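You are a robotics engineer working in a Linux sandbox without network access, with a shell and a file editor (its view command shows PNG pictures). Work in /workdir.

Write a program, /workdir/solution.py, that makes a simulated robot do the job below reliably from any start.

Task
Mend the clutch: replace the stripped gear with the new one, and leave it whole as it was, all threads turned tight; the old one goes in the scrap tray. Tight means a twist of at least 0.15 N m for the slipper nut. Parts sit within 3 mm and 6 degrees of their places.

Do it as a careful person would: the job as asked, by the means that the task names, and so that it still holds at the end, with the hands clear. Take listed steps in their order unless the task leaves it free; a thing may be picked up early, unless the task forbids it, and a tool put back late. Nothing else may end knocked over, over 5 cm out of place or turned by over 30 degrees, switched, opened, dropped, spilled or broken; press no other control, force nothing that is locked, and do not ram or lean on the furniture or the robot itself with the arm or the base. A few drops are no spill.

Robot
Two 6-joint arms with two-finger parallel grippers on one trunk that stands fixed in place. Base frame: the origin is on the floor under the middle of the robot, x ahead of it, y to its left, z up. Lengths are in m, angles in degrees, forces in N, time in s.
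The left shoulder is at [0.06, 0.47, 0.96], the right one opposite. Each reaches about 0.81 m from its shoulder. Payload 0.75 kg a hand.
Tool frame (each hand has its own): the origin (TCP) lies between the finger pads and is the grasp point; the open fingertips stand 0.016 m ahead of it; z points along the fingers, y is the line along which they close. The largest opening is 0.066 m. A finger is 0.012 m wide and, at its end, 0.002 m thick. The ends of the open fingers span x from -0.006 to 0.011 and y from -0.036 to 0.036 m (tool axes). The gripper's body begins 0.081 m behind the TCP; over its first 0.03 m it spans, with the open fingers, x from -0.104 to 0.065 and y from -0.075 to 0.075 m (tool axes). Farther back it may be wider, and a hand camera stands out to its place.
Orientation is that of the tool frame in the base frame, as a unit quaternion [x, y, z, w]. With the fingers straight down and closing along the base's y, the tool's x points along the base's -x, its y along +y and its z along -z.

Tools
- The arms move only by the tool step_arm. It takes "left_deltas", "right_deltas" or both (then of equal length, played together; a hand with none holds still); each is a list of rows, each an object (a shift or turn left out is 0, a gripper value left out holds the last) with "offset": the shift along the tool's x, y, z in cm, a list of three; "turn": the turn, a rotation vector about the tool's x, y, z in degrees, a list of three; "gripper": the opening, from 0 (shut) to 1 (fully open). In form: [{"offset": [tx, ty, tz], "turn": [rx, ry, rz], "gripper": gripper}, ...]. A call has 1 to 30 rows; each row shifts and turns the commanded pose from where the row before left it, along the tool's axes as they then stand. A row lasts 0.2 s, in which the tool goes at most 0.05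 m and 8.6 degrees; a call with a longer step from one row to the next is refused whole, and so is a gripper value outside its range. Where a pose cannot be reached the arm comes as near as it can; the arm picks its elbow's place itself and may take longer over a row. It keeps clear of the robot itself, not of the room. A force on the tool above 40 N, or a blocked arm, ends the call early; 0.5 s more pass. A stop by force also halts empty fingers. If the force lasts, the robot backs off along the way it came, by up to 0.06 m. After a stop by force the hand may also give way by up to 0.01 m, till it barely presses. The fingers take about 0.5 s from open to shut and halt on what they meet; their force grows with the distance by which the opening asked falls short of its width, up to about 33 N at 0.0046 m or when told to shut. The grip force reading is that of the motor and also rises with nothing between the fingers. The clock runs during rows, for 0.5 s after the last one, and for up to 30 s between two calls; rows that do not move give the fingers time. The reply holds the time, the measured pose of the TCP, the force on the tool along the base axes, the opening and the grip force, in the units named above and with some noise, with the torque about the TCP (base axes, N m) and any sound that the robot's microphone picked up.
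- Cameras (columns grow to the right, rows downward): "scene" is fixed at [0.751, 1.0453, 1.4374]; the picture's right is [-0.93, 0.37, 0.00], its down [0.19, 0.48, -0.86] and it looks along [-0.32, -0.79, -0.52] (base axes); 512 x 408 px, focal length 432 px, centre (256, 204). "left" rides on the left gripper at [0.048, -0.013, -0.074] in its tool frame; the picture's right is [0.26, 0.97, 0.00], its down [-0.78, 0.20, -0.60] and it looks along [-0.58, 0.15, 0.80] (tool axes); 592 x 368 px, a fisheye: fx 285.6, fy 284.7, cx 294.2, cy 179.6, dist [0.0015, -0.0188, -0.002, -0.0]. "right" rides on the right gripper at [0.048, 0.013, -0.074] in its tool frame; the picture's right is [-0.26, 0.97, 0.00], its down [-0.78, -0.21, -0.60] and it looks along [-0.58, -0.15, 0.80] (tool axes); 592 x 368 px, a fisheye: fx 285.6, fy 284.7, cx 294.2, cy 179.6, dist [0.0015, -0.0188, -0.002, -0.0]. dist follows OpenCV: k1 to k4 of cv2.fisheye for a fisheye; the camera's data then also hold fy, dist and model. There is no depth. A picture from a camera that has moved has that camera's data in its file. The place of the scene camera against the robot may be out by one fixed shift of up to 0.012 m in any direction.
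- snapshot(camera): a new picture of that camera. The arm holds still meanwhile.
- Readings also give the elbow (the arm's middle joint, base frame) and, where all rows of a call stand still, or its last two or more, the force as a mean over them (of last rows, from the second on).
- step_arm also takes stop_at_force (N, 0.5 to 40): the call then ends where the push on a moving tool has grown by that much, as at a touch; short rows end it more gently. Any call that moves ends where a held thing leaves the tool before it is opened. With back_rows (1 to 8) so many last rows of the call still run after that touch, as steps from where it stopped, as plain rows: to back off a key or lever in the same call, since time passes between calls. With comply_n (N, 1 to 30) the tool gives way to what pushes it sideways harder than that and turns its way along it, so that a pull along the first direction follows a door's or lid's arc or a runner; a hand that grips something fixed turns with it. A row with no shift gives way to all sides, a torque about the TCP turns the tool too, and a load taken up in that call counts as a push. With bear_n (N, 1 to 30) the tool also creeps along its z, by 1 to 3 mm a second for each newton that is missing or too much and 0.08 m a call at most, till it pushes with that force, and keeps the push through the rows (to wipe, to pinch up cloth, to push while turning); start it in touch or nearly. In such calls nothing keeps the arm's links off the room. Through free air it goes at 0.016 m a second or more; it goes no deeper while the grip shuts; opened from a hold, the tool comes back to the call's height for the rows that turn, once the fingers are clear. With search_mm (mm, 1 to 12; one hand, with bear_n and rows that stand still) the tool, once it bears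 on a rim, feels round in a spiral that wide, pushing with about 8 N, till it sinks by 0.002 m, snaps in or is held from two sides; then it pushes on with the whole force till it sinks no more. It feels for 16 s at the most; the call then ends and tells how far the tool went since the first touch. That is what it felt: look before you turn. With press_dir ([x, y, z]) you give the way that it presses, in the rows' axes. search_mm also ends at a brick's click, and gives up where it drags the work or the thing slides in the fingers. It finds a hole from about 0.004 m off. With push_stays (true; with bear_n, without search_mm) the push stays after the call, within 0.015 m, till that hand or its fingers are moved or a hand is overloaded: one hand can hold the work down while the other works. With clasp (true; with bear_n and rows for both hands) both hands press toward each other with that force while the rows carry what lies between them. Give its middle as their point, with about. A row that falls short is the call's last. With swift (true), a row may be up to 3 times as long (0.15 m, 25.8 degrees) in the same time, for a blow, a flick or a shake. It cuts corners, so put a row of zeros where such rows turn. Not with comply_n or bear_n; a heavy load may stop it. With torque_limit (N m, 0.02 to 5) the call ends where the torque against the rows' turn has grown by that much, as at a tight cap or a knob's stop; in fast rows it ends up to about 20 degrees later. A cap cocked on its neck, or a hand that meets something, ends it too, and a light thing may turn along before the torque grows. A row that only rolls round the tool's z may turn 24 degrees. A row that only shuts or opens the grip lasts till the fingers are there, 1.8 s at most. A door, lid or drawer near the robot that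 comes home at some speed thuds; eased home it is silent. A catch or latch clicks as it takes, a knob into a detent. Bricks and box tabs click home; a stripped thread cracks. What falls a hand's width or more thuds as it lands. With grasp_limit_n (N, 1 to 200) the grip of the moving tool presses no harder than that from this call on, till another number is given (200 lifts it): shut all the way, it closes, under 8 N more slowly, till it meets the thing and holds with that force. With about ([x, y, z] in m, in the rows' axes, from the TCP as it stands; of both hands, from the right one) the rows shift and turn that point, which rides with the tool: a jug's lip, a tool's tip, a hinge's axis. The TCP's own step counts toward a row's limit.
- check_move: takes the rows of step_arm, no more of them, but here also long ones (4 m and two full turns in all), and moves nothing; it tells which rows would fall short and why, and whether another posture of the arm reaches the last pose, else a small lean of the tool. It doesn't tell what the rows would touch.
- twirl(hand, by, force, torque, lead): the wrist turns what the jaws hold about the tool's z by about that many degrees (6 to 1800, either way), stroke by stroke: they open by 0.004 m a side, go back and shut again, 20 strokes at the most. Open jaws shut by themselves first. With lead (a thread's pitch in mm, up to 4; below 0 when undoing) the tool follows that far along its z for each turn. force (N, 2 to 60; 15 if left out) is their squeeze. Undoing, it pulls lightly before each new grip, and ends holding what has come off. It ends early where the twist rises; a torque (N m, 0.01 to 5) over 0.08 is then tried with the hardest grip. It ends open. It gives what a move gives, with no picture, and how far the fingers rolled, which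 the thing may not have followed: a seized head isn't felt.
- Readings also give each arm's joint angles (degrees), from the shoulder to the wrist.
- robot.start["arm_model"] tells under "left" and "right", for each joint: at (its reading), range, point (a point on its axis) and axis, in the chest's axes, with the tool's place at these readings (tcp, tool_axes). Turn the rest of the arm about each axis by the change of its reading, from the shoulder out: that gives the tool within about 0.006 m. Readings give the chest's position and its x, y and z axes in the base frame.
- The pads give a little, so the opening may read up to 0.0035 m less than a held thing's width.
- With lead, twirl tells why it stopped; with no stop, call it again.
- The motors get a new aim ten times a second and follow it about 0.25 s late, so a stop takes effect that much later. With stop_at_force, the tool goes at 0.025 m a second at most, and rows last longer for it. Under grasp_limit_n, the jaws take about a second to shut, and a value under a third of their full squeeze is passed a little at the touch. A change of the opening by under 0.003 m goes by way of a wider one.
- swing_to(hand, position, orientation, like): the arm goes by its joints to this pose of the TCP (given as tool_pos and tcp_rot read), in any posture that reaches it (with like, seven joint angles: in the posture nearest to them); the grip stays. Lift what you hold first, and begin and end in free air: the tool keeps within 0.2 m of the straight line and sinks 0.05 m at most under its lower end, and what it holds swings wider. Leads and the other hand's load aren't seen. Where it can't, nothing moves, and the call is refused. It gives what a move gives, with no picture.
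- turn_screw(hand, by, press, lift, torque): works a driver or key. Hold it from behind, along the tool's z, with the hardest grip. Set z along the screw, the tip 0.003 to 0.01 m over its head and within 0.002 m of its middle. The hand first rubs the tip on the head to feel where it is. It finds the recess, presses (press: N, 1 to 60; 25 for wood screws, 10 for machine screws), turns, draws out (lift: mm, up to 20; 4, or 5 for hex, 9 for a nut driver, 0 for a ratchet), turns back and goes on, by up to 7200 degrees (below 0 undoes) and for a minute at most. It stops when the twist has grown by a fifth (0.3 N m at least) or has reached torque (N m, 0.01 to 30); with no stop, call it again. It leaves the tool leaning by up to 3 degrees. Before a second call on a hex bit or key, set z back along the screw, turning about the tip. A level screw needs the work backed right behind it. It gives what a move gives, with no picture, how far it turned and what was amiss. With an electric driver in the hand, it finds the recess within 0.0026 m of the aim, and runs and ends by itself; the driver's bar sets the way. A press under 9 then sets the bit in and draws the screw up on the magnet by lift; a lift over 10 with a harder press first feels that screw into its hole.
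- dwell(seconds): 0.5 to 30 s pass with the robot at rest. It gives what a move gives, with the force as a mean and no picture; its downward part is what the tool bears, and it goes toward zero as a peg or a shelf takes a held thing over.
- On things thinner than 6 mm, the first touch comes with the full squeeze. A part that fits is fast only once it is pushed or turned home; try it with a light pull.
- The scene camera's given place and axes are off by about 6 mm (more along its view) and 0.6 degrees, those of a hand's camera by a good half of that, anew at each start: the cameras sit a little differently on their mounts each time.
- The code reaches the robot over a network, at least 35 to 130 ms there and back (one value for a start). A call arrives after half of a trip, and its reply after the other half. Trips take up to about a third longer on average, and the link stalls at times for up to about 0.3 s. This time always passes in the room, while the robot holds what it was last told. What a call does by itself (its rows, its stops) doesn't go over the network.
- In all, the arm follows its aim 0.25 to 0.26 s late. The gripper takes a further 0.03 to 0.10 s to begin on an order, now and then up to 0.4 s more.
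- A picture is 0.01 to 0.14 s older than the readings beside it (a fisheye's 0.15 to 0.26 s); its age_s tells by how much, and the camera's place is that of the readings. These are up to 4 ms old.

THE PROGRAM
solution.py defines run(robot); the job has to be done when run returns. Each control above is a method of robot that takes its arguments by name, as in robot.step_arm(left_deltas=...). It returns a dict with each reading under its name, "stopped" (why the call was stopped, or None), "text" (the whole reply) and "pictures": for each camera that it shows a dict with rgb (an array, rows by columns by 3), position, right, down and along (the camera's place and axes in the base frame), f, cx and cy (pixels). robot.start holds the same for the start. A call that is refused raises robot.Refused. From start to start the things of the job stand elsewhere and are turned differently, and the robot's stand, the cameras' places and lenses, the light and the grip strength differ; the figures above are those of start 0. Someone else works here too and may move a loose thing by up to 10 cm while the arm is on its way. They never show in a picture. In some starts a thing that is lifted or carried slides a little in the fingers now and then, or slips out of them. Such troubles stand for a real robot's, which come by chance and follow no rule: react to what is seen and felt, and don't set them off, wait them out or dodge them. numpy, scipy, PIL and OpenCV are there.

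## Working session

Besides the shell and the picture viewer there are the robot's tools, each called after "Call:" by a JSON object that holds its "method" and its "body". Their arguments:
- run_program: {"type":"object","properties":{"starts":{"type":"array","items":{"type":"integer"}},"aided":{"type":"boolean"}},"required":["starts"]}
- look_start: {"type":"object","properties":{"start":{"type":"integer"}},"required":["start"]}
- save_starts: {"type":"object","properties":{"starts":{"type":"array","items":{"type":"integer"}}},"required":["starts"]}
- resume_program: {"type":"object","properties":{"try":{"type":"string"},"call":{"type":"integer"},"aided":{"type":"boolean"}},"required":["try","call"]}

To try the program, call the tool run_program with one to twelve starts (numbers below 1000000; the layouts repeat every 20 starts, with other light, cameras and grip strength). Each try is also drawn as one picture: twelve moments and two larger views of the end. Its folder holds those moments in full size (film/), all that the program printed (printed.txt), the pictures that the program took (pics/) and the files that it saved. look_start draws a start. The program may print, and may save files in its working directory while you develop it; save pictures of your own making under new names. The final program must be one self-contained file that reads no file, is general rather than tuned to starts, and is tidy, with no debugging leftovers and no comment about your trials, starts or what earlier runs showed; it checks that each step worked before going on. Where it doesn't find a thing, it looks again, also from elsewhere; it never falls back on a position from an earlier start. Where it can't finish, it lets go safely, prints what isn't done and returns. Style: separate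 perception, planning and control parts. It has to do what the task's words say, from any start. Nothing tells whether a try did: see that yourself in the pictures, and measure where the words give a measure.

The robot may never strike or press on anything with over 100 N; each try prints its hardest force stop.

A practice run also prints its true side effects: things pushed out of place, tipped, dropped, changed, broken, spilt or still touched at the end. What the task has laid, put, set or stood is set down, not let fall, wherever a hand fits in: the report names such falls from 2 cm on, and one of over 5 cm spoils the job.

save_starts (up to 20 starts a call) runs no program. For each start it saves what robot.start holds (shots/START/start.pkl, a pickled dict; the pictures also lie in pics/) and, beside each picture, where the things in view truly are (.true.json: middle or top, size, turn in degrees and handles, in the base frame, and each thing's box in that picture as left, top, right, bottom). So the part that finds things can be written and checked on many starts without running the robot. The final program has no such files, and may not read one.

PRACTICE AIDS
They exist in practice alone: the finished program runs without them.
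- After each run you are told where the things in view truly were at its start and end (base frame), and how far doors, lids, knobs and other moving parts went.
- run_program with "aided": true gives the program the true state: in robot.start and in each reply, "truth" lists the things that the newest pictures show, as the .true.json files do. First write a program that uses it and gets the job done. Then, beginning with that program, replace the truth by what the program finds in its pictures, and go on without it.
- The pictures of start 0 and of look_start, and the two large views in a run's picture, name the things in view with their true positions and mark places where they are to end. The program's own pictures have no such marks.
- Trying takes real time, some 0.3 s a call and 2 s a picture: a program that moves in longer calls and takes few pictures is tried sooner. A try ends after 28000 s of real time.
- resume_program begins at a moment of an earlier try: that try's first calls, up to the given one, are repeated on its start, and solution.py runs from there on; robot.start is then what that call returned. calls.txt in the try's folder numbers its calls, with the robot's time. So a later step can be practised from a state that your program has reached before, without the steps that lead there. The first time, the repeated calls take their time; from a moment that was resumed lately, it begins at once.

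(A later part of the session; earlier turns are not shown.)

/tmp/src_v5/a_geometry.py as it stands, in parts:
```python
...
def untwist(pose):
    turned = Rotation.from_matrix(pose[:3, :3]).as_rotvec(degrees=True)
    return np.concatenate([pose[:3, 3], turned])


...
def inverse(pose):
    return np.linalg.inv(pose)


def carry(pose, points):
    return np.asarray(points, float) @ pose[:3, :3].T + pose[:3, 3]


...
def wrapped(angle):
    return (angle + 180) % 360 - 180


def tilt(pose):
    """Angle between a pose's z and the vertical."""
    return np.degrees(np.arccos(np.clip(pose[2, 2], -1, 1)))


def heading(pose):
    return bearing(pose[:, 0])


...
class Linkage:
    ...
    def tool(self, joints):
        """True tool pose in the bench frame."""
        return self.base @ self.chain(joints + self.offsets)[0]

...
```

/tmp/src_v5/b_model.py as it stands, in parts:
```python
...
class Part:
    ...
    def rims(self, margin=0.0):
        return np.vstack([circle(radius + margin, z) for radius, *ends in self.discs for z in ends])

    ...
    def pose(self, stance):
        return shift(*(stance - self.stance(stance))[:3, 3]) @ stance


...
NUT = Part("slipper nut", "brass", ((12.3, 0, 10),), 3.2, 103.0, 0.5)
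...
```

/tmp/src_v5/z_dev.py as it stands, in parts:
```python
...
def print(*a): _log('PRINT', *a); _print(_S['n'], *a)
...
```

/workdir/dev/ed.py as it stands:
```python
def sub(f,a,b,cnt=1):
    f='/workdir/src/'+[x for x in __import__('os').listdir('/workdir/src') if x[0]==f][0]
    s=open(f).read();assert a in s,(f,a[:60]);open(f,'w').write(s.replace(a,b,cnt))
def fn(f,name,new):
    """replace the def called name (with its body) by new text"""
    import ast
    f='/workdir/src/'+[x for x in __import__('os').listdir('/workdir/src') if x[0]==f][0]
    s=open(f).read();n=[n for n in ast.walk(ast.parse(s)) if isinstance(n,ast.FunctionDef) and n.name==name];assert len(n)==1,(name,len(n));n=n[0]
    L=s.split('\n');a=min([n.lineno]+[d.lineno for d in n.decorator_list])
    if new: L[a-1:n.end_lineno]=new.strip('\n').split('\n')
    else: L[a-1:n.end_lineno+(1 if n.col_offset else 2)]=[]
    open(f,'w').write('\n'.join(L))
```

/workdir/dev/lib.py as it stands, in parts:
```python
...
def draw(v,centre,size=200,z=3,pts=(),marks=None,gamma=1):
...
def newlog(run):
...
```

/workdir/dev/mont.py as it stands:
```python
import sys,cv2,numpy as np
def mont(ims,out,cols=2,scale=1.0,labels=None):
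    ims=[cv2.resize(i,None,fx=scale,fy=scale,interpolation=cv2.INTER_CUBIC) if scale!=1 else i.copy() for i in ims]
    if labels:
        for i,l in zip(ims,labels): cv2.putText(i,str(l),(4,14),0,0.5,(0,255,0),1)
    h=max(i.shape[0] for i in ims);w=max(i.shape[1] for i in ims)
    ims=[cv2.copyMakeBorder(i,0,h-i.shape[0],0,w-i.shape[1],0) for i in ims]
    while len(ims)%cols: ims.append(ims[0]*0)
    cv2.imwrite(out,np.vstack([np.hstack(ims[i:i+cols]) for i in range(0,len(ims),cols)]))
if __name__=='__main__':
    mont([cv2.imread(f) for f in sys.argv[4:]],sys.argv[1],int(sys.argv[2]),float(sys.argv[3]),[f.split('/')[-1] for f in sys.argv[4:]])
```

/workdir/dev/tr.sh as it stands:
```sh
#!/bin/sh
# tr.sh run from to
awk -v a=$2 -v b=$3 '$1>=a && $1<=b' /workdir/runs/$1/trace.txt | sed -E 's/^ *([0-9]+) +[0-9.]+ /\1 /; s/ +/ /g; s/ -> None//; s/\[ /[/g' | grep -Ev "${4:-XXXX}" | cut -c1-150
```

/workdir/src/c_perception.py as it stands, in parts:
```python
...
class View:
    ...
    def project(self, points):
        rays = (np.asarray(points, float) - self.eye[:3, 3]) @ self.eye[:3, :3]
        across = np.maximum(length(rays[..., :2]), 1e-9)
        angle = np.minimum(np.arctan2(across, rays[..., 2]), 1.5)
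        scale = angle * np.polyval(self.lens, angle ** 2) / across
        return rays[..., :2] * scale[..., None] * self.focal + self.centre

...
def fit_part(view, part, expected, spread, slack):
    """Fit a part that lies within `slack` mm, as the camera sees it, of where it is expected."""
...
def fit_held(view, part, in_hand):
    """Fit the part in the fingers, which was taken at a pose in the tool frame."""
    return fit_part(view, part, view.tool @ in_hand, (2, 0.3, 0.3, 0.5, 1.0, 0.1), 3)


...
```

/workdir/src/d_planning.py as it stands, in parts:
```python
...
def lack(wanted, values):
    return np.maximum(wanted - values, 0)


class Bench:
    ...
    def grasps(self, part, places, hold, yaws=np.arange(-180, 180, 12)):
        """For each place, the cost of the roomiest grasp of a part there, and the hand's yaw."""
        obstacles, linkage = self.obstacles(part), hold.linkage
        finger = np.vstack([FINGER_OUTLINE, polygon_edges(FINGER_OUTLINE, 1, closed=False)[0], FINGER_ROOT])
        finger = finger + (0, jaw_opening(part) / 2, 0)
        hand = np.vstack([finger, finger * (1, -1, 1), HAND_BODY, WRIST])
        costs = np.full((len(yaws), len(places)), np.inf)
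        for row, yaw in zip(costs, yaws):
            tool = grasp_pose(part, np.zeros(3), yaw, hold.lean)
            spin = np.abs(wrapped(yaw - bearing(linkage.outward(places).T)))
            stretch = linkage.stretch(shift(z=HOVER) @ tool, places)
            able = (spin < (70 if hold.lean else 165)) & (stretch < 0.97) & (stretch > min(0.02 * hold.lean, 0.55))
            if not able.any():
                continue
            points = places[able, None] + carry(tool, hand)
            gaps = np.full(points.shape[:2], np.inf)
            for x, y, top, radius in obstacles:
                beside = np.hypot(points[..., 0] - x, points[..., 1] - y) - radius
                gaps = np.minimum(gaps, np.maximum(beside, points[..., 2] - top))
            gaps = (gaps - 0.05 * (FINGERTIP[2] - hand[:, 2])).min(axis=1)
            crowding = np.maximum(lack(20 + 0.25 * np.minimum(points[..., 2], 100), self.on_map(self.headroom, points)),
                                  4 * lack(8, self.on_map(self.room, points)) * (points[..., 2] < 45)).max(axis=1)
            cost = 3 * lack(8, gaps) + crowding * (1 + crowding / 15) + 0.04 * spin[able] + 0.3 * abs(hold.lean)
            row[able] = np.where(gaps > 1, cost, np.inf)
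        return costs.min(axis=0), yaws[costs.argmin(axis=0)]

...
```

Call:
{"method": "run_program", "body": {"starts": [99,81,110,129,135,139,148,161], "aided": true}}

```text
start 99: the program ran to its end; ended at 1021 s after 882 calls; force stops 0; side effects: none; picture: runs/023_start99/film.png
truly, at the start (base frame, m): new gear middle [0.468, 0.036, 0.854], turned -22.0 degrees; pressure plate middle [0.418, 0.16, 0.925], turned -90.0 degrees; slipper nut middle [0.418, 0.16, 0.958], turned -90.0 degrees; stripped gear middle [0.418, 0.16, 0.915], turned -90.0 degrees; scrap tray top [0.471, -0.105, 0.854], turned -160.0 degrees; scrap tray middle [0.471, -0.105, 0.86], turned -160.0 degrees; gearbox middle [0.428, 0.16, 0.906], turned -90.0 degrees; steering wheel middle [0.616, 0.306, 1.002], turned to 0.0 degrees (shut 0.0, open 35.0); steering trim knob middle [0.657, 0.318, 1.043], turned to -0.0 degrees (shut -90.0, open 90.0); transmitter power switch middle [0.657, 0.367, 1.042], slid to 0.0 (shut 0.0, open 0.008); truing lever middle [0.676, 0.053, 1.005], turned to -0.0 degrees (shut 0.0, open 28.0); radio transmitter middle [0.66, 0.332, 0.966], turned -90.0 degrees; yellow-ringed spare front wheel middle [0.61, 0.2, 0.867], turned -90.0 degrees; truer switch middle [0.644, 0.104, 0.89], slid to 0.0 (shut 0.0, open 0.012); sanding block middle [0.64, -0.165, 0.865], turned 0.0 degrees; truer arbor middle [0.683, 0.03, 0.92], turned to -0.0 degrees (shut 0.0, open 360.0)
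truly, at the end (base frame, m): new gear middle [0.417, 0.16, 0.915], turned 15.0 degrees; pressure plate middle [0.417, 0.16, 0.925], turned -91.0 degrees; slipper spring middle [0.417, 0.16, 0.938], turned -91.0 degrees; slipper nut middle [0.418, 0.16, 0.958], turned -65.0 degrees; stripped gear middle [0.467, -0.106, 0.858], turned -142.0 degrees; scrap tray top [0.471, -0.105, 0.854], turned -160.0 degrees; steering wheel middle [0.616, 0.306, 1.002], turned to 0.0 degrees (shut 0.0, open 35.0); gearbox middle [0.428, 0.16, 0.906], turned -90.0 degrees; steering trim knob middle [0.657, 0.318, 1.043], turned to -0.0 degrees (shut -90.0, open 90.0); clutch leaflet middle [0.443, 0.667, 0.983], turned -95.0 degrees
truly, parts that move: steering wheel turns from 0 (shut) to 35 (open) degrees: 0 at the start, 0 to 0 on the way, 0 at the end; steering trim knob turns from -90 (shut) to 90 (open) degrees: -0 at the start, -0 to -0 on the way, -0 at the end; transmitter power switch slides from 0 (shut) to 8 (open) mm: 0 at the start, 0 to 0 on the way, 0 at the end; truing lever turns from 0 (shut) to 28 (open) degrees: -0 at the start, -0 to -0 on the way, -0 at the end; truer switch slides from 0 (shut) to 12 (open) mm: 0 at the start, 0 to 0 on the way, 0 at the end; truer arbor turns from 0 (shut) to 360 (open) degrees: -0 at the start, -0 to -0 on the way, -0 at the end; throttle trigger turns from 0 (shut) to 24 (open) degrees: -0 at the start, -0 to -0 on the way, -0 at the end
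882 The clutch is mended.

start 81: the program ran to its end; ended at 997 s after 902 calls; force stops 0; side effects: none; picture: runs/023_start81/film.png
truly, at the start (base frame, m): new gear middle [0.387, 0.051, 0.854], turned 90.0 degrees; pressure plate middle [0.418, 0.16, 0.925], turned -90.0 degrees; slipper spring middle [0.418, 0.16, 0.938], turned -90.0 degrees; slipper nut middle [0.418, 0.16, 0.958], turned -90.0 degrees; stripped gear middle [0.418, 0.16, 0.915], turned -90.0 degrees; scrap tray top [0.463, -0.088, 0.854], turned -56.0 degrees; gearbox middle [0.428, 0.16, 0.906], turned -90.0 degrees; steering wheel middle [0.616, 0.306, 1.002], turned to 0.0 degrees (shut 0.0, open 35.0); steering trim knob middle [0.657, 0.318, 1.043], turned to -0.0 degrees (shut -90.0, open 90.0); transmitter power switch middle [0.657, 0.367, 1.042], slid to 0.0 (shut 0.0, open 0.008); yellow-ringed spare front wheel middle [0.61, 0.2, 0.867], turned -90.0 degrees; radio transmitter middle [0.66, 0.332, 0.966], turned -90.0 degrees; truing lever middle [0.676, 0.053, 1.005], turned to -0.0 degrees (shut 0.0, open 28.0); scrap tray middle [0.463, -0.088, 0.86], turned -56.0 degrees; throttle trigger middle [0.66, 0.359, 0.951], turned to -0.0 degrees (shut 0.0, open 24.0)
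truly, at the end (base frame, m): new gear middle [0.416, 0.161, 0.915], turned 126.0 degrees; pressure plate middle [0.416, 0.16, 0.925], turned -78.0 degrees; slipper spring middle [0.416, 0.16, 0.938], turned -92.0 degrees; slipper nut middle [0.416, 0.16, 0.958], turned -170.0 degrees; stripped gear middle [0.466, -0.085, 0.858], turned -128.0 degrees; scrap tray top [0.468, -0.085, 0.854], turned -57.0 degrees; steering wheel middle [0.616, 0.306, 1.002], turned to 0.0 degrees (shut 0.0, open 35.0); gearbox middle [0.426, 0.16, 0.906], turned -91.0 degrees; clutch leaflet middle [0.468, 0.64, 0.983], turned -90.0 degrees; steering trim knob middle [0.657, 0.318, 1.043], turned to -0.0 degrees (shut -90.0, open 90.0)
truly, parts that move: steering wheel turns from 0 (shut) to 35 (open) degrees: 0 at the start, 0 to 0 on the way, 0 at the end; steering trim knob turns from -90 (shut) to 90 (open) degrees: -0 at the start, -0 to -0 on the way, -0 at the end; transmitter power switch slides from 0 (shut) to 8 (open) mm: 0 at the start, 0 to 0 on the way, 0 at the end; truing lever turns from 0 (shut) to 28 (open) degrees: -0 at the start, -0 to -0 on the way, -0 at the end; throttle trigger turns from 0 (shut) to 24 (open) degrees: -0 at the start, -0 to -0 on the way, -0 at the end; truer arbor turns from 0 (shut) to 360 (open) degrees: -0 at the start, -0 to -0 on the way, -0 at the end; truer switch slides from 0 (shut) to 12 (open) mm: 0 at the start, 0 to 0 on the way, 0 at the end
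902 The clutch is mended.

start 110: the program ran to its end; ended at 1025 s after 874 calls; force stops 0; side effects: none; picture: runs/023_start110/film.png
truly, at the start (base frame, m): new gear middle [0.494, -0.09, 0.854], turned 29.0 degrees; pressure plate middle [0.368, 0.11, 0.925], turned -90.0 degrees; slipper spring middle [0.368, 0.11, 0.938], turned -90.0 degrees; slipper nut middle [0.368, 0.11, 0.958], turned -90.0 degrees; stripped gear middle [0.368, 0.11, 0.915], turned -90.0 degrees; scrap tray top [0.376, -0.13, 0.854], turned 100.0 degrees; scrap tray middle [0.376, -0.13, 0.86], turned 100.0 degrees; gearbox middle [0.378, 0.11, 0.906], turned -90.0 degrees; steering wheel middle [0.566, 0.256, 1.002], turned to 0.0 degrees (shut 0.0, open 35.0); truing lever middle [0.626, 0.003, 1.005], turned to -0.0 degrees (shut 0.0, open 28.0); steering trim knob middle [0.607, 0.268, 1.043], turned to -0.0 degrees (shut -90.0, open 90.0); yellow-ringed spare front wheel middle [0.56, 0.15, 0.867], turned -90.0 degrees; transmitter power switch middle [0.607, 0.317, 1.042], slid to 0.0 (shut 0.0, open 0.008); truer switch middle [0.594, 0.054, 0.89], slid to 0.0 (shut 0.0, open 0.012); truer arbor middle [0.633, -0.02, 0.92], turned to -0.0 degrees (shut 0.0, open 360.0); sanding block middle [0.59, -0.215, 0.865], turned 0.0 degrees
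truly, at the end (base frame, m): new gear middle [0.366, 0.111, 0.915], turned 18.0 degrees; pressure plate middle [0.366, 0.111, 0.925], turned 78.0 degrees; slipper spring middle [0.366, 0.11, 0.938], turned -92.0 degrees; slipper nut middle [0.367, 0.11, 0.958], turned -64.0 degrees; stripped gear middle [0.375, -0.13, 0.858], turned -92.0 degrees; scrap tray top [0.376, -0.13, 0.854], turned 100.0 degrees; clutch leaflet middle [0.409, 0.495, 0.983], turned -93.0 degrees; steering trim knob middle [0.607, 0.268, 1.043], turned to -0.0 degrees (shut -90.0, open 90.0); scrap tray middle [0.376, -0.13, 0.86], turned 100.0 degrees; gearbox middle [0.377, 0.11, 0.906], turned -91.0 degrees; radio transmitter middle [0.61, 0.282, 0.966], turned -90.0 degrees
truly, parts that move: steering wheel turns from 0 (shut) to 35 (open) degrees: 0 at the start, 0 to 0 on the way, 0 at the end; truing lever turns from 0 (shut) to 28 (open) degrees: -0 at the start, -0 to -0 on the way, -0 at the end; steering trim knob turns from -90 (shut) to 90 (open) degrees: -0 at the start, -0 to -0 on the way, -0 at the end; transmitter power switch slides from 0 (shut) to 8 (open) mm: 0 at the start, 0 to 0 on the way, 0 at the end; truer switch slides from 0 (shut) to 12 (open) mm: 0 at the start, 0 to 0 on the way, 0 at the end; truer arbor turns from 0 (shut) to 360 (open) degrees: -0 at the start, -0 to -0 on the way, -0 at the end; throttle trigger turns from 0 (shut) to 24 (open) degrees: -0 at the start, -0 to -0 on the way, -0 at the end
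874 The clutch is mended.

start 129: the program ran to its end; ended at 1224 s after 991 calls; force stops 0; side effects: none; picture: runs/023_start129/film.png
truly, at the start (base frame, m): new gear middle [0.447, -0.033, 0.854], turned -15.0 degrees; pressure plate middle [0.318, 0.06, 0.925], turned -90.0 degrees; slipper spring middle [0.318, 0.06, 0.938], turned -90.0 degrees; spring retainer middle [0.318, 0.06, 0.949], turned -90.0 degrees; slipper nut middle [0.318, 0.06, 0.958], turned -90.0 degrees; stripped gear middle [0.318, 0.06, 0.915], turned -90.0 degrees; scrap tray top [0.296, -0.202, 0.854], turned -33.0 degrees; gearbox middle [0.328, 0.06, 0.906], turned -90.0 degrees; scrap tray middle [0.296, -0.202, 0.86], turned -33.0 degrees; steering wheel middle [0.516, 0.206, 1.002], turned to 0.0 degrees (shut 0.0, open 35.0); truing lever middle [0.575, -0.047, 1.005], turned to -0.0 degrees (shut 0.0, open 28.0); steering trim knob middle [0.557, 0.218, 1.043], turned to -0.0 degrees (shut -90.0, open 90.0); yellow-ringed spare front wheel middle [0.51, 0.1, 0.867], turned -90.0 degrees; transmitter power switch middle [0.557, 0.267, 1.042], slid to 0.0 (shut 0.0, open 0.008); truer switch middle [0.544, 0.004, 0.89], slid to 0.0 (shut 0.0, open 0.012); truer arbor middle [0.583, -0.07, 0.92], turned to -0.0 degrees (shut 0.0, open 360.0)
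truly, at the end (base frame, m): new gear middle [0.318, 0.06, 0.915], turned -12.0 degrees; pressure plate middle [0.318, 0.06, 0.925], turned -92.0 degrees; slipper spring middle [0.318, 0.06, 0.938], turned -99.0 degrees; slipper nut middle [0.318, 0.06, 0.958], turned -125.0 degrees; stripped gear middle [0.294, -0.202, 0.858], turned -136.0 degrees; scrap tray top [0.296, -0.202, 0.854], turned -33.0 degrees; clutch leaflet middle [0.341, 0.548, 0.983], turned -85.0 degrees; scrap tray middle [0.296, -0.202, 0.86], turned -33.0 degrees; transmitter power switch middle [0.557, 0.267, 1.042], slid to 0.0 (shut 0.0, open 0.008); steering wheel middle [0.516, 0.206, 1.002], turned to 0.0 degrees (shut 0.0, open 35.0); steering trim knob middle [0.557, 0.218, 1.043], turned to -0.0 degrees (shut -90.0, open 90.0); throttle trigger middle [0.56, 0.259, 0.951], turned to -0.0 degrees (shut 0.0, open 24.0); radio transmitter middle [0.56, 0.232, 0.966], turned -90.0 degrees; sanding block middle [0.54, -0.265, 0.865], turned 0.0 degrees; gearbox middle [0.328, 0.06, 0.906], turned -90.0 degrees
truly, parts that move: steering wheel turns from 0 (shut) to 35 (open) degrees: 0 at the start, 0 to 0 on the way, 0 at the end; truing lever turns from 0 (shut) to 28 (open) degrees: -0 at the start, -0 to -0 on the way, -0 at the end; steering trim knob turns from -90 (shut) to 90 (open) degrees: -0 at the start, -0 to -0 on the way, -0 at the end; transmitter power switch slides from 0 (shut) to 8 (open) mm: 0 at the start, 0 to 0 on the way, 0 at the end; truer switch slides from 0 (shut) to 12 (open) mm: 0 at the start, 0 to 0 on the way, 0 at the end; truer arbor turns from 0 (shut) to 360 (open) degrees: -0 at the start, -0 to -0 on the way, -0 at the end; throttle trigger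 turns from 0 (shut) to 24 (open) degrees: -0 at the start, -0 to -0 on the way, -0 at the end
797 Setback: the slipper nut stops above its seat.
991 The clutch is mended.

start 135: the program ran to its end; ended at 932 s after 867 calls; force stops 0; side effects: none; picture: runs/023_start135/film.png
truly, at the start (base frame, m): new gear middle [0.386, 0.0, 0.854], turned -3.0 degrees; pressure plate middle [0.318, 0.11, 0.925], turned -90.0 degrees; slipper spring middle [0.318, 0.11, 0.938], turned -90.0 degrees; spring retainer middle [0.318, 0.11, 0.949], turned -90.0 degrees; slipper nut middle [0.318, 0.11, 0.958], turned -90.0 degrees; stripped gear middle [0.318, 0.11, 0.915], turned -90.0 degrees; scrap tray top [0.398, -0.113, 0.854], turned -103.0 degrees; gearbox middle [0.328, 0.11, 0.906], turned -90.0 degrees; steering wheel middle [0.516, 0.256, 1.002], turned to 0.0 degrees (shut 0.0, open 35.0); steering trim knob middle [0.557, 0.268, 1.043], turned to -0.0 degrees (shut -90.0, open 90.0); scrap tray middle [0.398, -0.113, 0.86], turned -103.0 degrees; transmitter power switch middle [0.557, 0.317, 1.042], slid to 0.0 (shut 0.0, open 0.008); yellow-ringed spare front wheel middle [0.51, 0.15, 0.867], turned -90.0 degrees; radio transmitter middle [0.56, 0.282, 0.966], turned -90.0 degrees; throttle trigger middle [0.56, 0.309, 0.951], turned to -0.0 degrees (shut 0.0, open 24.0); truing lever middle [0.576, 0.003, 1.005], turned to -0.0 degrees (shut 0.0, open 28.0)
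truly, at the end (base frame, m): new gear middle [0.318, 0.11, 0.915], turned 105.0 degrees; pressure plate middle [0.318, 0.11, 0.925], turned -107.0 degrees; slipper spring middle [0.318, 0.11, 0.938], turned -102.0 degrees; spring retainer middle [0.318, 0.11, 0.949], turned -93.0 degrees; slipper nut middle [0.318, 0.11, 0.958], turned -122.0 degrees; stripped gear middle [0.398, -0.113, 0.858], turned -105.0 degrees; scrap tray top [0.398, -0.113, 0.854], turned -103.0 degrees; steering wheel middle [0.516, 0.256, 1.002], turned to 0.0 degrees (shut 0.0, open 35.0); transmitter power switch middle [0.557, 0.317, 1.042], slid to 0.0 (shut 0.0, open 0.008); steering trim knob middle [0.557, 0.268, 1.043], turned to -0.0 degrees (shut -90.0, open 90.0); clutch leaflet middle [0.325, 0.604, 0.983], turned -91.0 degrees; throttle trigger middle [0.56, 0.309, 0.951], turned to -0.0 degrees (shut 0.0, open 24.0); radio transmitter middle [0.56, 0.282, 0.966], turned -90.0 degrees; gearbox middle [0.328, 0.11, 0.906], turned -90.0 degrees; scrap tray middle [0.398, -0.113, 0.86], turned -103.0 degrees; yellow-ringed spare front wheel middle [0.51, 0.15, 0.867], turned -90.0 degrees
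truly, parts that move: steering wheel turns from 0 (shut) to 35 (open) degrees: 0 at the start, 0 to 0 on the way, 0 at the end; steering trim knob turns from -90 (shut) to 90 (open) degrees: -0 at the start, -0 to -0 on the way, -0 at the end; transmitter power switch slides from 0 (shut) to 8 (open) mm: 0 at the start, 0 to 0 on the way, 0 at the end; throttle trigger turns from 0 (shut) to 24 (open) degrees: -0 at the start, -0 to -0 on the way, -0 at the end; truing lever turns from 0 (shut) to 28 (open) degrees: -0 at the start, -0 to -0 on the way, -0 at the end; truer switch slides from 0 (shut) to 12 (open) mm: 0 at the start, 0 to 0 on the way, 0 at the end; truer arbor turns from 0 (shut) to 360 (open) degrees: -0 at the start, -0 to -0 on the way, -0 at the end
867 The clutch is mended.

start 139: the program ran to its end; ended at 1013 s after 874 calls; force stops 0; side effects: none; picture: runs/023_start139/film.png
truly, at the start (base frame, m): new gear middle [0.468, 0.036, 0.854], turned -22.0 degrees; pressure plate middle [0.418, 0.16, 0.925], turned -90.0 degrees; slipper spring middle [0.418, 0.16, 0.938], turned -90.0 degrees; slipper nut middle [0.418, 0.16, 0.958], turned -90.0 degrees; stripped gear middle [0.418, 0.16, 0.915], turned -90.0 degrees; scrap tray top [0.471, -0.105, 0.854], turned -160.0 degrees; gearbox middle [0.428, 0.16, 0.906], turned -90.0 degrees; scrap tray middle [0.471, -0.105, 0.86], turned -160.0 degrees; steering wheel middle [0.616, 0.306, 1.002], turned to 0.0 degrees (shut 0.0, open 35.0); steering trim knob middle [0.657, 0.318, 1.043], turned to -0.0 degrees (shut -90.0, open 90.0); truing lever middle [0.676, 0.053, 1.005], turned to -0.0 degrees (shut 0.0, open 28.0); transmitter power switch middle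 [0.657, 0.367, 1.042], slid to 0.0 (shut 0.0, open 0.008); yellow-ringed spare front wheel middle [0.61, 0.2, 0.867], turned -90.0 degrees; truer switch middle [0.644, 0.104, 0.89], slid to 0.0 (shut 0.0, open 0.012); truer arbor middle [0.683, 0.03, 0.92], turned to -0.0 degrees (shut 0.0, open 360.0); radio transmitter middle [0.66, 0.332, 0.966], turned -90.0 degrees
truly, at the end (base frame, m): new gear middle [0.418, 0.16, 0.915], turned 16.0 degrees; pressure plate middle [0.418, 0.16, 0.925], turned -91.0 degrees; slipper spring middle [0.418, 0.159, 0.938], turned -93.0 degrees; spring retainer middle [0.418, 0.159, 0.949], turned -93.0 degrees; slipper nut middle [0.418, 0.16, 0.958], turned -65.0 degrees; stripped gear middle [0.47, -0.104, 0.858], turned -140.0 degrees; scrap tray top [0.471, -0.105, 0.854], turned -160.0 degrees; steering wheel middle [0.616, 0.306, 1.002], turned to 0.0 degrees (shut 0.0, open 35.0); gearbox middle [0.428, 0.16, 0.906], turned -90.0 degrees; clutch leaflet middle [0.444, 0.667, 0.983], turned -95.0 degrees
truly, parts that move: steering wheel turns from 0 (shut) to 35 (open) degrees: 0 at the start, 0 to 0 on the way, 0 at the end; steering trim knob turns from -90 (shut) to 90 (open) degrees: -0 at the start, -0 to -0 on the way, -0 at the end; truing lever turns from 0 (shut) to 28 (open) degrees: -0 at the start, -0 to -0 on the way, -0 at the end; transmitter power switch slides from 0 (shut) to 8 (open) mm: 0 at the start, 0 to 0 on the way, 0 at the end; truer switch slides from 0 (shut) to 12 (open) mm: 0 at the start, 0 to 0 on the way, 0 at the end; truer arbor turns from 0 (shut) to 360 (open) degrees: -0 at the start, -0 to -0 on the way, -0 at the end; throttle trigger turns from 0 (shut) to 24 (open) degrees: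 -0 at the start, -0 to -0 on the way, -0 at the end
874 The clutch is mended.

start 148: the program ran to its end; ended at 1075 s after 894 calls; force stops 0; side effects: none; picture: runs/023_start148/film.png
truly, at the start (base frame, m): new gear middle [0.438, 0.015, 0.854], turned -136.0 degrees; pressure plate middle [0.318, 0.11, 0.925], turned -90.0 degrees; slipper spring middle [0.318, 0.11, 0.938], turned -90.0 degrees; spring retainer middle [0.318, 0.11, 0.949], turned -90.0 degrees; slipper nut middle [0.318, 0.11, 0.958], turned -90.0 degrees; stripped gear middle [0.318, 0.11, 0.915], turned -90.0 degrees; scrap tray top [0.415, -0.173, 0.854], turned -93.0 degrees; gearbox middle [0.328, 0.11, 0.906], turned -90.0 degrees; steering wheel middle [0.516, 0.256, 1.002], turned to 0.0 degrees (shut 0.0, open 35.0); steering trim knob middle [0.557, 0.268, 1.043], turned to -0.0 degrees (shut -90.0, open 90.0); transmitter power switch middle [0.557, 0.317, 1.042], slid to 0.0 (shut 0.0, open 0.008); scrap tray middle [0.415, -0.173, 0.86], turned -93.0 degrees; yellow-ringed spare front wheel middle [0.51, 0.15, 0.867], turned -90.0 degrees; radio transmitter middle [0.56, 0.282, 0.966], turned -90.0 degrees; throttle trigger middle [0.56, 0.309, 0.951], turned to -0.0 degrees (shut 0.0, open 24.0); truing lever middle [0.576, 0.003, 1.005], turned to -0.0 degrees (shut 0.0, open 28.0)
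truly, at the end (base frame, m): new gear middle [0.316, 0.109, 0.915], turned -128.0 degrees; pressure plate middle [0.316, 0.109, 0.925], turned -101.0 degrees; slipper spring middle [0.316, 0.11, 0.938], turned -97.0 degrees; slipper nut middle [0.316, 0.109, 0.958], turned -85.0 degrees; stripped gear middle [0.413, -0.172, 0.858], turned -44.0 degrees; scrap tray top [0.415, -0.173, 0.854], turned -93.0 degrees; clutch leaflet middle [0.336, 0.506, 0.983], turned -95.0 degrees; steering wheel middle [0.516, 0.256, 1.002], turned to 0.0 degrees (shut 0.0, open 35.0); throttle trigger middle [0.56, 0.309, 0.951], turned to -0.0 degrees (shut 0.0, open 24.0); radio transmitter middle [0.56, 0.282, 0.966], turned -90.0 degrees; gearbox middle [0.326, 0.109, 0.906], turned -91.0 degrees; scrap tray middle [0.415, -0.173, 0.86], turned -93.0 degrees; sanding block middle [0.54, -0.215, 0.865], turned 0.0 degrees; yellow-ringed spare front wheel middle [0.51, 0.15, 0.867], turned -90.0 degrees
truly, parts that move: steering wheel turns from 0 (shut) to 35 (open) degrees: 0 at the start, 0 to 0 on the way, 0 at the end; steering trim knob turns from -90 (shut) to 90 (open) degrees: -0 at the start, -0 to -0 on the way, -0 at the end; transmitter power switch slides from 0 (shut) to 8 (open) mm: 0 at the start, 0 to 0 on the way, 0 at the end; throttle trigger turns from 0 (shut) to 24 (open) degrees: -0 at the start, -0 to -0 on the way, -0 at the end; truing lever turns from 0 (shut) to 28 (open) degrees: -0 at the start, -0 to -0 on the way, -0 at the end; truer switch slides from 0 (shut) to 12 (open) mm: 0 at the start, 0 to 0 on the way, 0 at the end; truer arbor turns from 0 (shut) to 360 (open) degrees: -0 at the start, -0 to -0 on the way, -0 at the end
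281 Setback: the pressure plate has left the fingers.
894 The clutch is mended.

start 161: the program ran to its end; ended at 920 s after 789 calls; force stops 0; side effects: none; picture: runs/023_start161/film.png
truly, at the start (base frame, m): new gear middle [0.387, 0.051, 0.854], turned 90.0 degrees; pressure plate middle [0.418, 0.16, 0.925], turned -90.0 degrees; slipper spring middle [0.418, 0.16, 0.938], turned -90.0 degrees; slipper nut middle [0.418, 0.16, 0.958], turned -90.0 degrees; stripped gear middle [0.418, 0.16, 0.915], turned -90.0 degrees; scrap tray top [0.463, -0.088, 0.854], turned -56.0 degrees; scrap tray middle [0.463, -0.088, 0.86], turned -56.0 degrees; gearbox middle [0.428, 0.16, 0.906], turned -90.0 degrees; steering wheel middle [0.616, 0.306, 1.002], turned to 0.0 degrees (shut 0.0, open 35.0); steering trim knob middle [0.657, 0.318, 1.043], turned to -0.0 degrees (shut -90.0, open 90.0); transmitter power switch middle [0.657, 0.367, 1.042], slid to 0.0 (shut 0.0, open 0.008); truing lever middle [0.676, 0.053, 1.005], turned to -0.0 degrees (shut 0.0, open 28.0); radio transmitter middle [0.66, 0.332, 0.966], turned -90.0 degrees; yellow-ringed spare front wheel middle [0.61, 0.2, 0.867], turned -90.0 degrees; truer arbor middle [0.683, 0.03, 0.92], turned to -0.0 degrees (shut 0.0, open 360.0); sanding block middle [0.64, -0.165, 0.865], turned 0.0 degrees
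truly, at the end (base frame, m): new gear middle [0.417, 0.16, 0.915], turned 124.0 degrees; pressure plate middle [0.418, 0.16, 0.925], turned -90.0 degrees; slipper spring middle [0.417, 0.16, 0.938], turned -99.0 degrees; slipper nut middle [0.418, 0.16, 0.958], turned -125.0 degrees; stripped gear middle [0.466, -0.085, 0.858], turned -127.0 degrees; scrap tray top [0.468, -0.084, 0.854], turned -57.0 degrees; steering wheel middle [0.616, 0.306, 1.002], turned to 0.0 degrees (shut 0.0, open 35.0); gearbox middle [0.428, 0.16, 0.906], turned -90.0 degrees; clutch leaflet middle [0.468, 0.64, 0.983], turned -90.0 degrees; steering trim knob middle [0.657, 0.318, 1.043], turned to -0.0 degrees (shut -90.0, open 90.0)
truly, parts that move: steering wheel turns from 0 (shut) to 35 (open) degrees: 0 at the start, 0 to 0 on the way, 0 at the end; steering trim knob turns from -90 (shut) to 90 (open) degrees: -0 at the start, -0 to -0 on the way, -0 at the end; transmitter power switch slides from 0 (shut) to 8 (open) mm: 0 at the start, 0 to 0 on the way, 0 at the end; truing lever turns from 0 (shut) to 28 (open) degrees: -0 at the start, -0 to -0 on the way, -0 at the end; truer arbor turns from 0 (shut) to 360 (open) degrees: -0 at the start, -0 to -0 on the way, -0 at the end; throttle trigger turns from 0 (shut) to 24 (open) degrees: -0 at the start, -0 to -0 on the way, -0 at the end; truer switch slides from 0 (shut) to 12 (open) mm: 0 at the start, 0 to 0 on the way, 0 at the end
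789 The clutch is mended.
```

```bash
cd /workdir && n=$(grep "> bring  stripped" runs/023_start161/trace.txt | awk '{print $1}'); dev/tr.sh 023_start161 $n $((n+50)) 'track'; python3 - $n <<'E'
import sys;sys.path.insert(0,'/workdir/dev')
from lib import *
L=newlog('023_start161');n=int(sys.argv[1])
for c in L['calls']:
    if n<=c['n']<=n+55 and 'set_down' in c['where']: print(c['n'],c['goal'][:3,3].round(),(c['tool']-c['goal'])[:3,3].round(1),wrapped(heading(c['tool'])+180).round(),(180-tilt(c['tool'])).round(),c['F'],c['where'][6:])
I=[i for i,v in enumerate(L['views']) if n<=v['n']<=n+55 and 'set_down' in v['where']]
mont([np.uint8(L['view'](i).rgb[...,::-1]) for i in I],'/tmp/m.png',2,1)
E
dev/tr.sh 023_start129 725 870 'take_stock'
```

```text
258 TRUTH v33 pressure plate [361. 318. 6.] tilt 0
258 confirm pressure plate -> True [1] [360.05 305.02 0.03]
258 > bring stripped gear in the scrap tray
258 > take_from_shaft stripped gear in the scrap tray
263 is_on_shaft v34 stripped gear -> True [0] [0.99 0.82 0.7 ] [0.06 -0.05 61.01]
270 settle left [406.72 150.62 79.89] 0.60 1.20 [5] [0.61 -0.25 0.22 0.01 -0.09 0.16]
271 seize stripped gear left/40 [406.72 150.62 79.89] [6] [5.22 0. 19.38 0.19 39.9 -0.14] o=52.3
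284 > set_down stripped gear in the scrap tray
287 TRUTH v35 stripped gear [455. -73. 134.] tilt 1
287 held v35 [-1.25 0.1 0.33 0.11 0.66] 0.85 o=52.3
287 take_stock v35 [0] tray [450.43 -104.57 -0. ] whi(379,37) bra(392,258) bla(452,258) red(496,245) blu(360,305)
298 settle left [449.53 -96.17 28.29] 1.00 [9] [0.61 -0.03 -1.39 0.3 -0.16 -0.36]
285 [408. 151. 155.] [ 0.9  0.6 -0.7] -48.0 40.0 [-0.9, -0.1, -4.1] set_down
286 [438. -82. 155.] [ 4.2 -1.5 -6.2] -84.0 40.0 [-9.1, 10.5, -2.2] set_down
288 [450. -96.  57.] [ 3.2  0.4 -3.2] -84.0 40.0 [2.2, -2.5, 3.6] set_down
289 [450. -96.  30.] [ 4.4  0.1 -2.3] -84.0 40.0 [1.0, -2.3, 2.2] set_down
290 [450. -96.  28.] [ 3.9 -0.1 -0.9] -84.0 40.0 [-1.6, 2.6, -0.1] set_down/settle
291 [450. -96.  28.] [ 3.2  0.4 -2.1] -84.0 40.0 [2.8, -2.6, 0.8] set_down/settle
292 [450. -96.  28.] [ 1.9  1.4 -5.3] -84.0 40.0 [6.8, -7.1, 0.1] set_down/settle
293 [450. -96.  28.] [ 2.   1.  -6.3] -84.0 40.0 [9.4, -10.6, 0.1] set_down/settle
294 [450. -96.  28.] [ 1.7  0.9 -4. ] -84.0 40.0 [3.3, -3.7, -1.7] set_down/settle
295 [450. -96.  28.] [ 0.2  0.4 -5.5] -84.0 40.0 [4.6, -6.8, -2.1] set_down/settle
296 [450. -96.  28.] [ 0.7  1.  -4.6] -84.0 39.0 [-1.2, 2.4, -3.3] set_down/settle
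297 [450. -96.  28.] [ 0.2  0.4 -5.5] -83.0 40.0 [9.9, -11.6, -1.3] set_down/settle
298 [450. -96.  28.] [ 0.6 -0.  -1.4] -85.0 40.0 [1.8, -2.8, -2.4] set_down/settle
299 [450. -96.  24.] [ 2.4 -1.1  2.2] -84.0 40.0 [0.6, -0.3, 1.3] set_down/feel
300 [450. -96.  24.] [ 0.6 -0.6  0.8] -84.0 40.0 [1.8, -2.5, 1.6] set_down/feel
301 [450. -96.  22.] [ 1.8 -0.1  0.5] -84.0 40.0 [3.3, -4.6, 4.3] set_down/feel
302 [450. -96.  22.] [1.4 0.3 0.7] -84.0 40.0 [-9.2, 10.4, 1.4] set_down/feel
303 [450. -96.  22.] [1.5 0.1 0.7] -84.0 40.0 [-7.6, 8.8, 0.8] set_down/feel
304 [450. -96.  22.] [ 2.2 -0.8  1.5] -84.0 40.0 [4.2, -3.8, 1.1] set_down/feel
305 [450. -96.  22.] [ 2.  -0.6  0.3] -83.0 41.0 [7.2, -8.8, 3.2] set_down/feel
306 [450. -96.  22.] [ 1.8 -0.3  0.2] -84.0 40.0 [-1.0, -0.1, 3.3] set_down/feel
307 [450. -96.  19.] [ 1.6 -0.3  3.1] -84.0 40.0 [-1.1, 2.3, 3.1] set_down/feel
308 [450. -96.  19.] [ 1.6 -0.3  3. ] -84.0 40.0 [0.2, -0.3, 4.5] set_down/feel
309 [450. -96.  19.] [ 1.7 -0.4  2.8] -84.0 40.0 [-7.2, 8.2, 4.1] set_down/feel
310 [450. -96.  19.] [ 2.  -0.6  3. ] -84.0 40.0 [-3.9, 4.6, 4.6] set_down/feel
311 [450. -96.  19.] [ 2.  -0.8  3. ] -84.0 40.0 [0.9, 0.7, 4.8] set_down/feel
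312 [450. -96.  19.] [ 2.  -0.8  3. ] -84.0 40.0 [0.9, 0.7, 4.8] set_down/feel
313 [450. -96.  17.] [ 2.2 -1.3  5.4] -84.0 41.0 [-5.0, 6.4, 7.9] set_down/feel
745 feel left [346.37 62.18 127.66] -> 3.11 [25] [-0.38 -0.82 3.23 0.29 0.15 -0.13]
750 TRUTH v62 slipper nut [308. 60. 124.] tilt 1
750 held v62 [-1.81 -0.27 -0.35 0.13 0.74] 0.85 o=24.5
750 track_gearbox v62 -> True [0] [342.5 62.24 -0.24 -0. -0.03 1.07] [342.44 62.24 112.76]
755 settle left [346.61 62.03 134.7 ] 0.60 [4] [0.13 0.69 2.43 0.16 0.09 0.19]
794 feel left [346.61 62.03 127.7 ] -> 3.25 [39] [-0.92 -0.6 3.14 0.3 0.28 -0.13]
797 PRINT Setback: the slipper nut stops above its seat.
798 > set_down slipper nut on the bench
801 TRUTH v63 slipper nut [298. 173. 138.] tilt 0
801 held v63 [-1.78 -0.28 -0.44 0.06 0.45] 0.81 o=24.5
804 settle left [324.52 175.18 24.61] 1.00 [1] [0.14 -0.11 0.45 -0.19 -0.15 0.13]
808 feel left [324.52 175.18 18.61] -> 3.65 [4] [-0.17 -0.1 4.07 0.05 0.03 -0.08]
811 TRUTH v64 slipper nut [300. 174. 5.] tilt 0
811 confirm slipper nut -> True [1] [322.7 176.44 -0.01]
811 > bring slipper nut on the shaft
811 > take_from_bench slipper nut on the shaft
813 confirm slipper nut -> True [1] [322.93 176.63 -0.01]
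815 settle left [324.94 174.4 22.54] 1.00 [1] [0.09 -0.55 -0.2 0.18 0.06 -0.09]
820 feel left [324.94 174.4 15.99] -> 0.47 [5] [-1.07 -0.67 0.53 -0.06 0.25 0.03]
821 settle left [324.94 174.4 19.01] 0.60 1.20 [1] [0.34 0.14 -0.97 0.39 0.05 -0.09]
822 seize slipper nut left/0 [324.94 174.4 19.01] [2] [3.91 0. 18.75 0.2 -0.05 -0.1 ] o=24.5
823 > put_on_shaft slipper nut
828 TRUTH v66 slipper nut [307. 62. 131.] tilt 0
828 held v66 [0.11 0.07 0.21 0. 0.09] 0.92 o=24.5
828 track_gearbox v66 -> True [0] [342.73 61.94 0.02 0. -0.02 0.96] [342.68 61.93 113.02]
829 settle left [346.4 61.21 134.57] 0.60 [0] [0.5 -0.09 -0.47 0.07 0.06 -0.07]
852 feel left [346.4 61.21 127.57] -> -0.31 [23] [0.38 -0. -0.31 -0.03 -0.09 0.05]
855 feel left [346.4 61.21 127.37] -> -0.18 [3] [0.37 -0.1 -0.15 0.08 -0.02 -0.01]
859 TRUTH v67 slipper nut [318. 60. 114.] tilt 0
859 track_gearbox v67 -> True [0] [342.6 62.33 -0.02 0.03 -0.04 0.93] [342.51 62.28 112.98]
859 is_on_shaft v67 slipper nut -> True [0] [1. 0.77 0.99] [0.19 -0.01 108.88]
859 > tighten 
861 track_gearbox v68 -> True [0] [342.84 61.82 -0.29 -0.01 -0.05 1.03] [342.74 61.83 112.71]
862 roll left 6 [1] T=0.08 o=36.4 q6=38.4 [336.47 63.16 141.95]
863 roll left 6 [1] T=0.06 o=36.4 q6=32.3 [336.37 63.55 142.76]
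864 roll left 6 [1] T=0.02 o=36.4 q6=26.4 [336.37 64.04 143.04]
865 roll left 6 [1] T=0.03 o=36.4 q6=20.4 [336.39 63.04 143.31]
866 roll left 6 [1] T=0.01 o=36.4 q6=14.5 [336.69 63.35 143.52]
867 roll left 6 [1] T=0.08 o=36.4 q6=8.2 [336.99 63.44 143.74]
868 roll left 6 [1] T=0.06 o=36.4 q6=2.4 [336.29 64.45 144.33]
869 roll left 6 [1] T=0.08 o=36.4 q6=-3.8 [336.58 63.25 144.6 ]
869 idle_torque left -> 0.06 [8] 
```

```bash
cd /workdir && dev/tr.sh 023_start129 700 745 'take_stock'; python3 - <<'E'
import sys;sys.path.insert(0,'/workdir/dev')
from lib import *
L=newlog('023_start161')
for c in L['calls']:
    if 314<=c['n']<=335 and 'set_down' in c['where']: print(c['n'],c['goal'][:3,3].round(),(c['tool']-c['goal'])[:3,3].round(1),wrapped(heading(c['tool'])+180).round(),(180-tilt(c['tool'])).round(),c['F'],c['where'][6:])
ims=[]
for i in (35,36):
    v=L['view'](i);print(v.r['n'],v.truth.get('scrap tray',{}).get('centre',v.truth.get('scrap tray',{}).get('top')));ims.append(np.uint8(v.rgb[...,::-1]))
L=newlog('023_start129')
for i in (62,66):
    v=L['view'](i);f=fit_held(v,NUT,v.r['in_hand']);ims.append(cv2.copyMakeBorder(draw(v,v.project(f.pose[:3,3]),122,3,carry(f.pose,NUT.rims())),1,1,113,113,0))
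    for sz in (0.3,1,3):
        f=fit_part(v,NUT,v.tool@v.r['in_hand'],(2,.3,sz,.5,1,.1),3);print(i,sz,untwist(inverse(v.tool@v.r['in_hand'])@f.pose),f.support)
mont(ims,'/tmp/m.png',2,1)
E
```

```text
700 settle left [323.59 176.75 22.55] 1.00 [1] [0.01 -0.34 -0.28 0.11 -0.2 -0.13]
705 feel left [323.59 176.75 16. ] -> 0.48 [5] [-0.4 -0.54 1.29 0.02 0.11 -0.03]
709 settle left [323.59 176.75 19.03] 0.60 1.20 [4] [-0.39 0.14 0.18 0.11 0.04 -0.13]
710 seize slipper nut left/0 [323.59 176.75 19.03] [5] [2.54 0. 18.54 -0.31 -0.16 -0.11] o=24.5
711 > put_on_shaft slipper nut
716 TRUTH v61 slipper nut [309. 62. 124.] tilt 0
716 held v61 [-1.67 -0.28 -0.38 0.06 0.44] 0.86 o=24.5
716 track_gearbox v61 -> True [0] [342.3 62.42 -0.29 0. -0.03 1.02] [342.25 62.41 112.71]
720 settle left [346.37 62.18 134.66] 0.60 [3] [0.44 -0.12 -0.73 0.29 -0.04 -0.04]
745 feel left [346.37 62.18 127.66] -> 3.11 [25] [-0.38 -0.82 3.23 0.29 0.15 -0.13]
314 [450. -96.  22.] [ 1.8 -0.3 -0. ] -84.0 40.0 [-1.6, 2.0, 1.2] set_down/feel
316 [450. -96.  57.] [ 4.  -1.7 -9.2] -83.0 39.0 [8.4, -10.6, -1.4] set_down
287 [0.463, -0.088, 0.86]
317 [0.468, -0.084, 0.86]
62 0.3 [-1.81 -0.27 -0.35  0.13  0.74  0.  ] 0.8455352223280541
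62 1 [-1.19 -0.13 -1.54  0.07  0.65  0.  ] 0.8848132379956687
62 3 [-0.65 -0.01 -2.53 -0.    0.53 -0.  ] 0.8911184026552847
66 0.3 [ 0.11  0.07  0.21  0.    0.09 -0.  ] 0.9188230607391591
66 1 [-0.24 -0.03  0.87  0.01  0.18 -0.  ] 0.9164277609072358
66 3 [-0.39 -0.05  1.1   0.04  0.29 -0.  ] 0.9160597464645777
```

View /tmp/m.png

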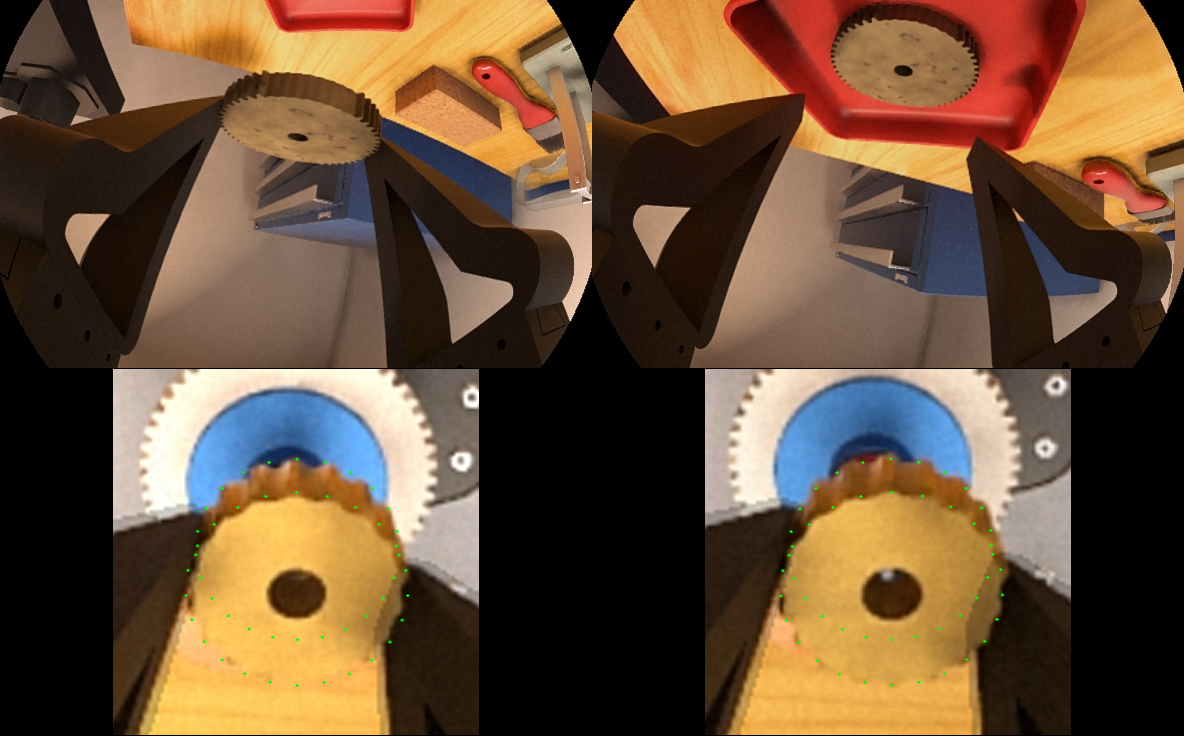

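```bash
cd /workdir && python3 - <<'E'
import sys;sys.path.insert(0,'/workdir/dev')
from ed import *
sub('d','cost = 3 * lack(8, gaps) + crowding * (1 + crowding / 15) + 0.04 * spin[able] + 0.3 * abs(hold.lean)','cost = lack(8, gaps) ** 2 + crowding * (1 + crowding / 15) + 0.04 * spin[able] + hold.lean ** 2 / 60')
E
R=$(python3 -c "
import glob,os
d={}
for r in sorted(glob.glob('runs/02[0123]_*')):
    if os.path.exists(r+'/log.pkl'): d[int(r.split('start')[1])%20]=r[5:]
print(' '.join(d[k] for k in sorted(d)))"); python3 dev/t_plan.py $R | sed -E 's/ +/ /g; s/\[ /[/g; s/ y-?[0-9]+//g; s/ (brass|black|red|blue) l0 \[[^]]*\]//g; s/ tray.*//' | paste - - | cut -c1-200; sed -i 's/^for h in b.holds: print(h.linkage.side.*$/for p in b.loose: print(p.name,[(h.lean,*np.round(np.ravel(b.grasps(p,b.loose[p][None,:3,3],h)))) for h in b.holds[:5]])/' dev/t_leg.py; python3 dev/t_leg.py 022_start81 55 | grep ^press | sed 's/np.float64//g'
```

```text
021_start80 [318. 164.]	 white l10 [-5 -125] c2 c0 c0 c1 c2 tan l20 [-26 -282] c9 0.2s
023_start81 [412. 146.]	 c0 c0 c0 c0 tan l10 [-65 -185] c2 tan r0 [37 -250] c1 0.1s
021_start82 [330. 158.]	 c0 c0 c0 c2 tan l20 [-29 -274] c13 0.2s
022_start103 [370. 103.]	 white r0 [-35 -125] c0 c1 c0 c1 c2 tan l30 [-48 -261] c31 0.2s
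020_start64 [367. 211.]	 white l20 [25 -125] c7 c1 c1 c0 c1 tan l10 [-28 -262] c3 0.2s
020_start45 [327. 166.]	 c0 c0 c0 c1 tan l20 [-28 -294] c9 0.1s
021_start86 [320. 167.]	 c1 c0 c1 c1 tan l30 [94 -259] c31 0.1s
021_start67 [436. 213.]	 white l20 [-20 -125] c7 c0 c0 c0 c0 tan l30 [79 -216] c31 0.1s
023_start148 [321. 115.]	 white l20 [-5 -125] c7 c1 c0 c0 c0 tan l10 [100 -110] c2 tan r10 [101 -280] c2 0.3s
023_start129 [343. 62.]	 white l30 [85 115] c15 c0 c0 c0 c0 tan l10 [-5 -125] c2 tan r0 [-18 -261] c1 0.2s
023_start110 [366. 109.]	 white r20 [-20 -125] c7 c1 c0 c1 c2 tan l30 [7 -240] c31 0.3s
022_start111 [367. 113.]	 white l10 [-20 -125] c2 c0 c0 c0 c1 tan l10 [70 -110] c2 tan r10 [11 -286] c3 0.3s
021_start92 [364. 163.]	 white l20 [85 115] c9 c0 c0 c1 c3 tan l10 [-15 -189] c3 0.1s
021_start73 [363. 158.]	 white l30 [100 100] c16 c1 c0 c0 c0 tan l10 [-2 -207] c2 0.2s
022_start94 [363. 256.]	 c0 c0 c0 c0 tan l0 [11 -143] c0 0.1s
023_start135 [321. 115.]	 c0 c0 c0 c1 tan l30 [82 -221] c30 0.1s
022_start96 [325. 162.]	 white l10 [-20 130] c2 c0 c0 c0 c3 tan l10 [-34 -220] c3 0.1s
022_start117 [370. 112.]	 white l10 [-20 -125] c2 c0 c0 c0 c1 tan l20 [55 -170] c7 tan r0 [1 -308] c14 0.2s
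022_start98 [363. 59.]	 white l20 [115 55] c7 c1 c0 c0 c0 tan l20 [25 -125] c7 tan r0 [54 -232] c1 0.2s
023_start99 [411. 151.]	 white l10 [25 130] c2 c0 c0 c0 c2 tan l0 [-5 -125] c0 tan r10 [48 -266] c2 0.2s
pressure plate [(0, (240.0), (-168.0)), (10, (225.0), (-36.0)), (20, (186.0), (-48.0)), (30, (102.0), (0.0)), (40, (28.0), (0.0))]
```

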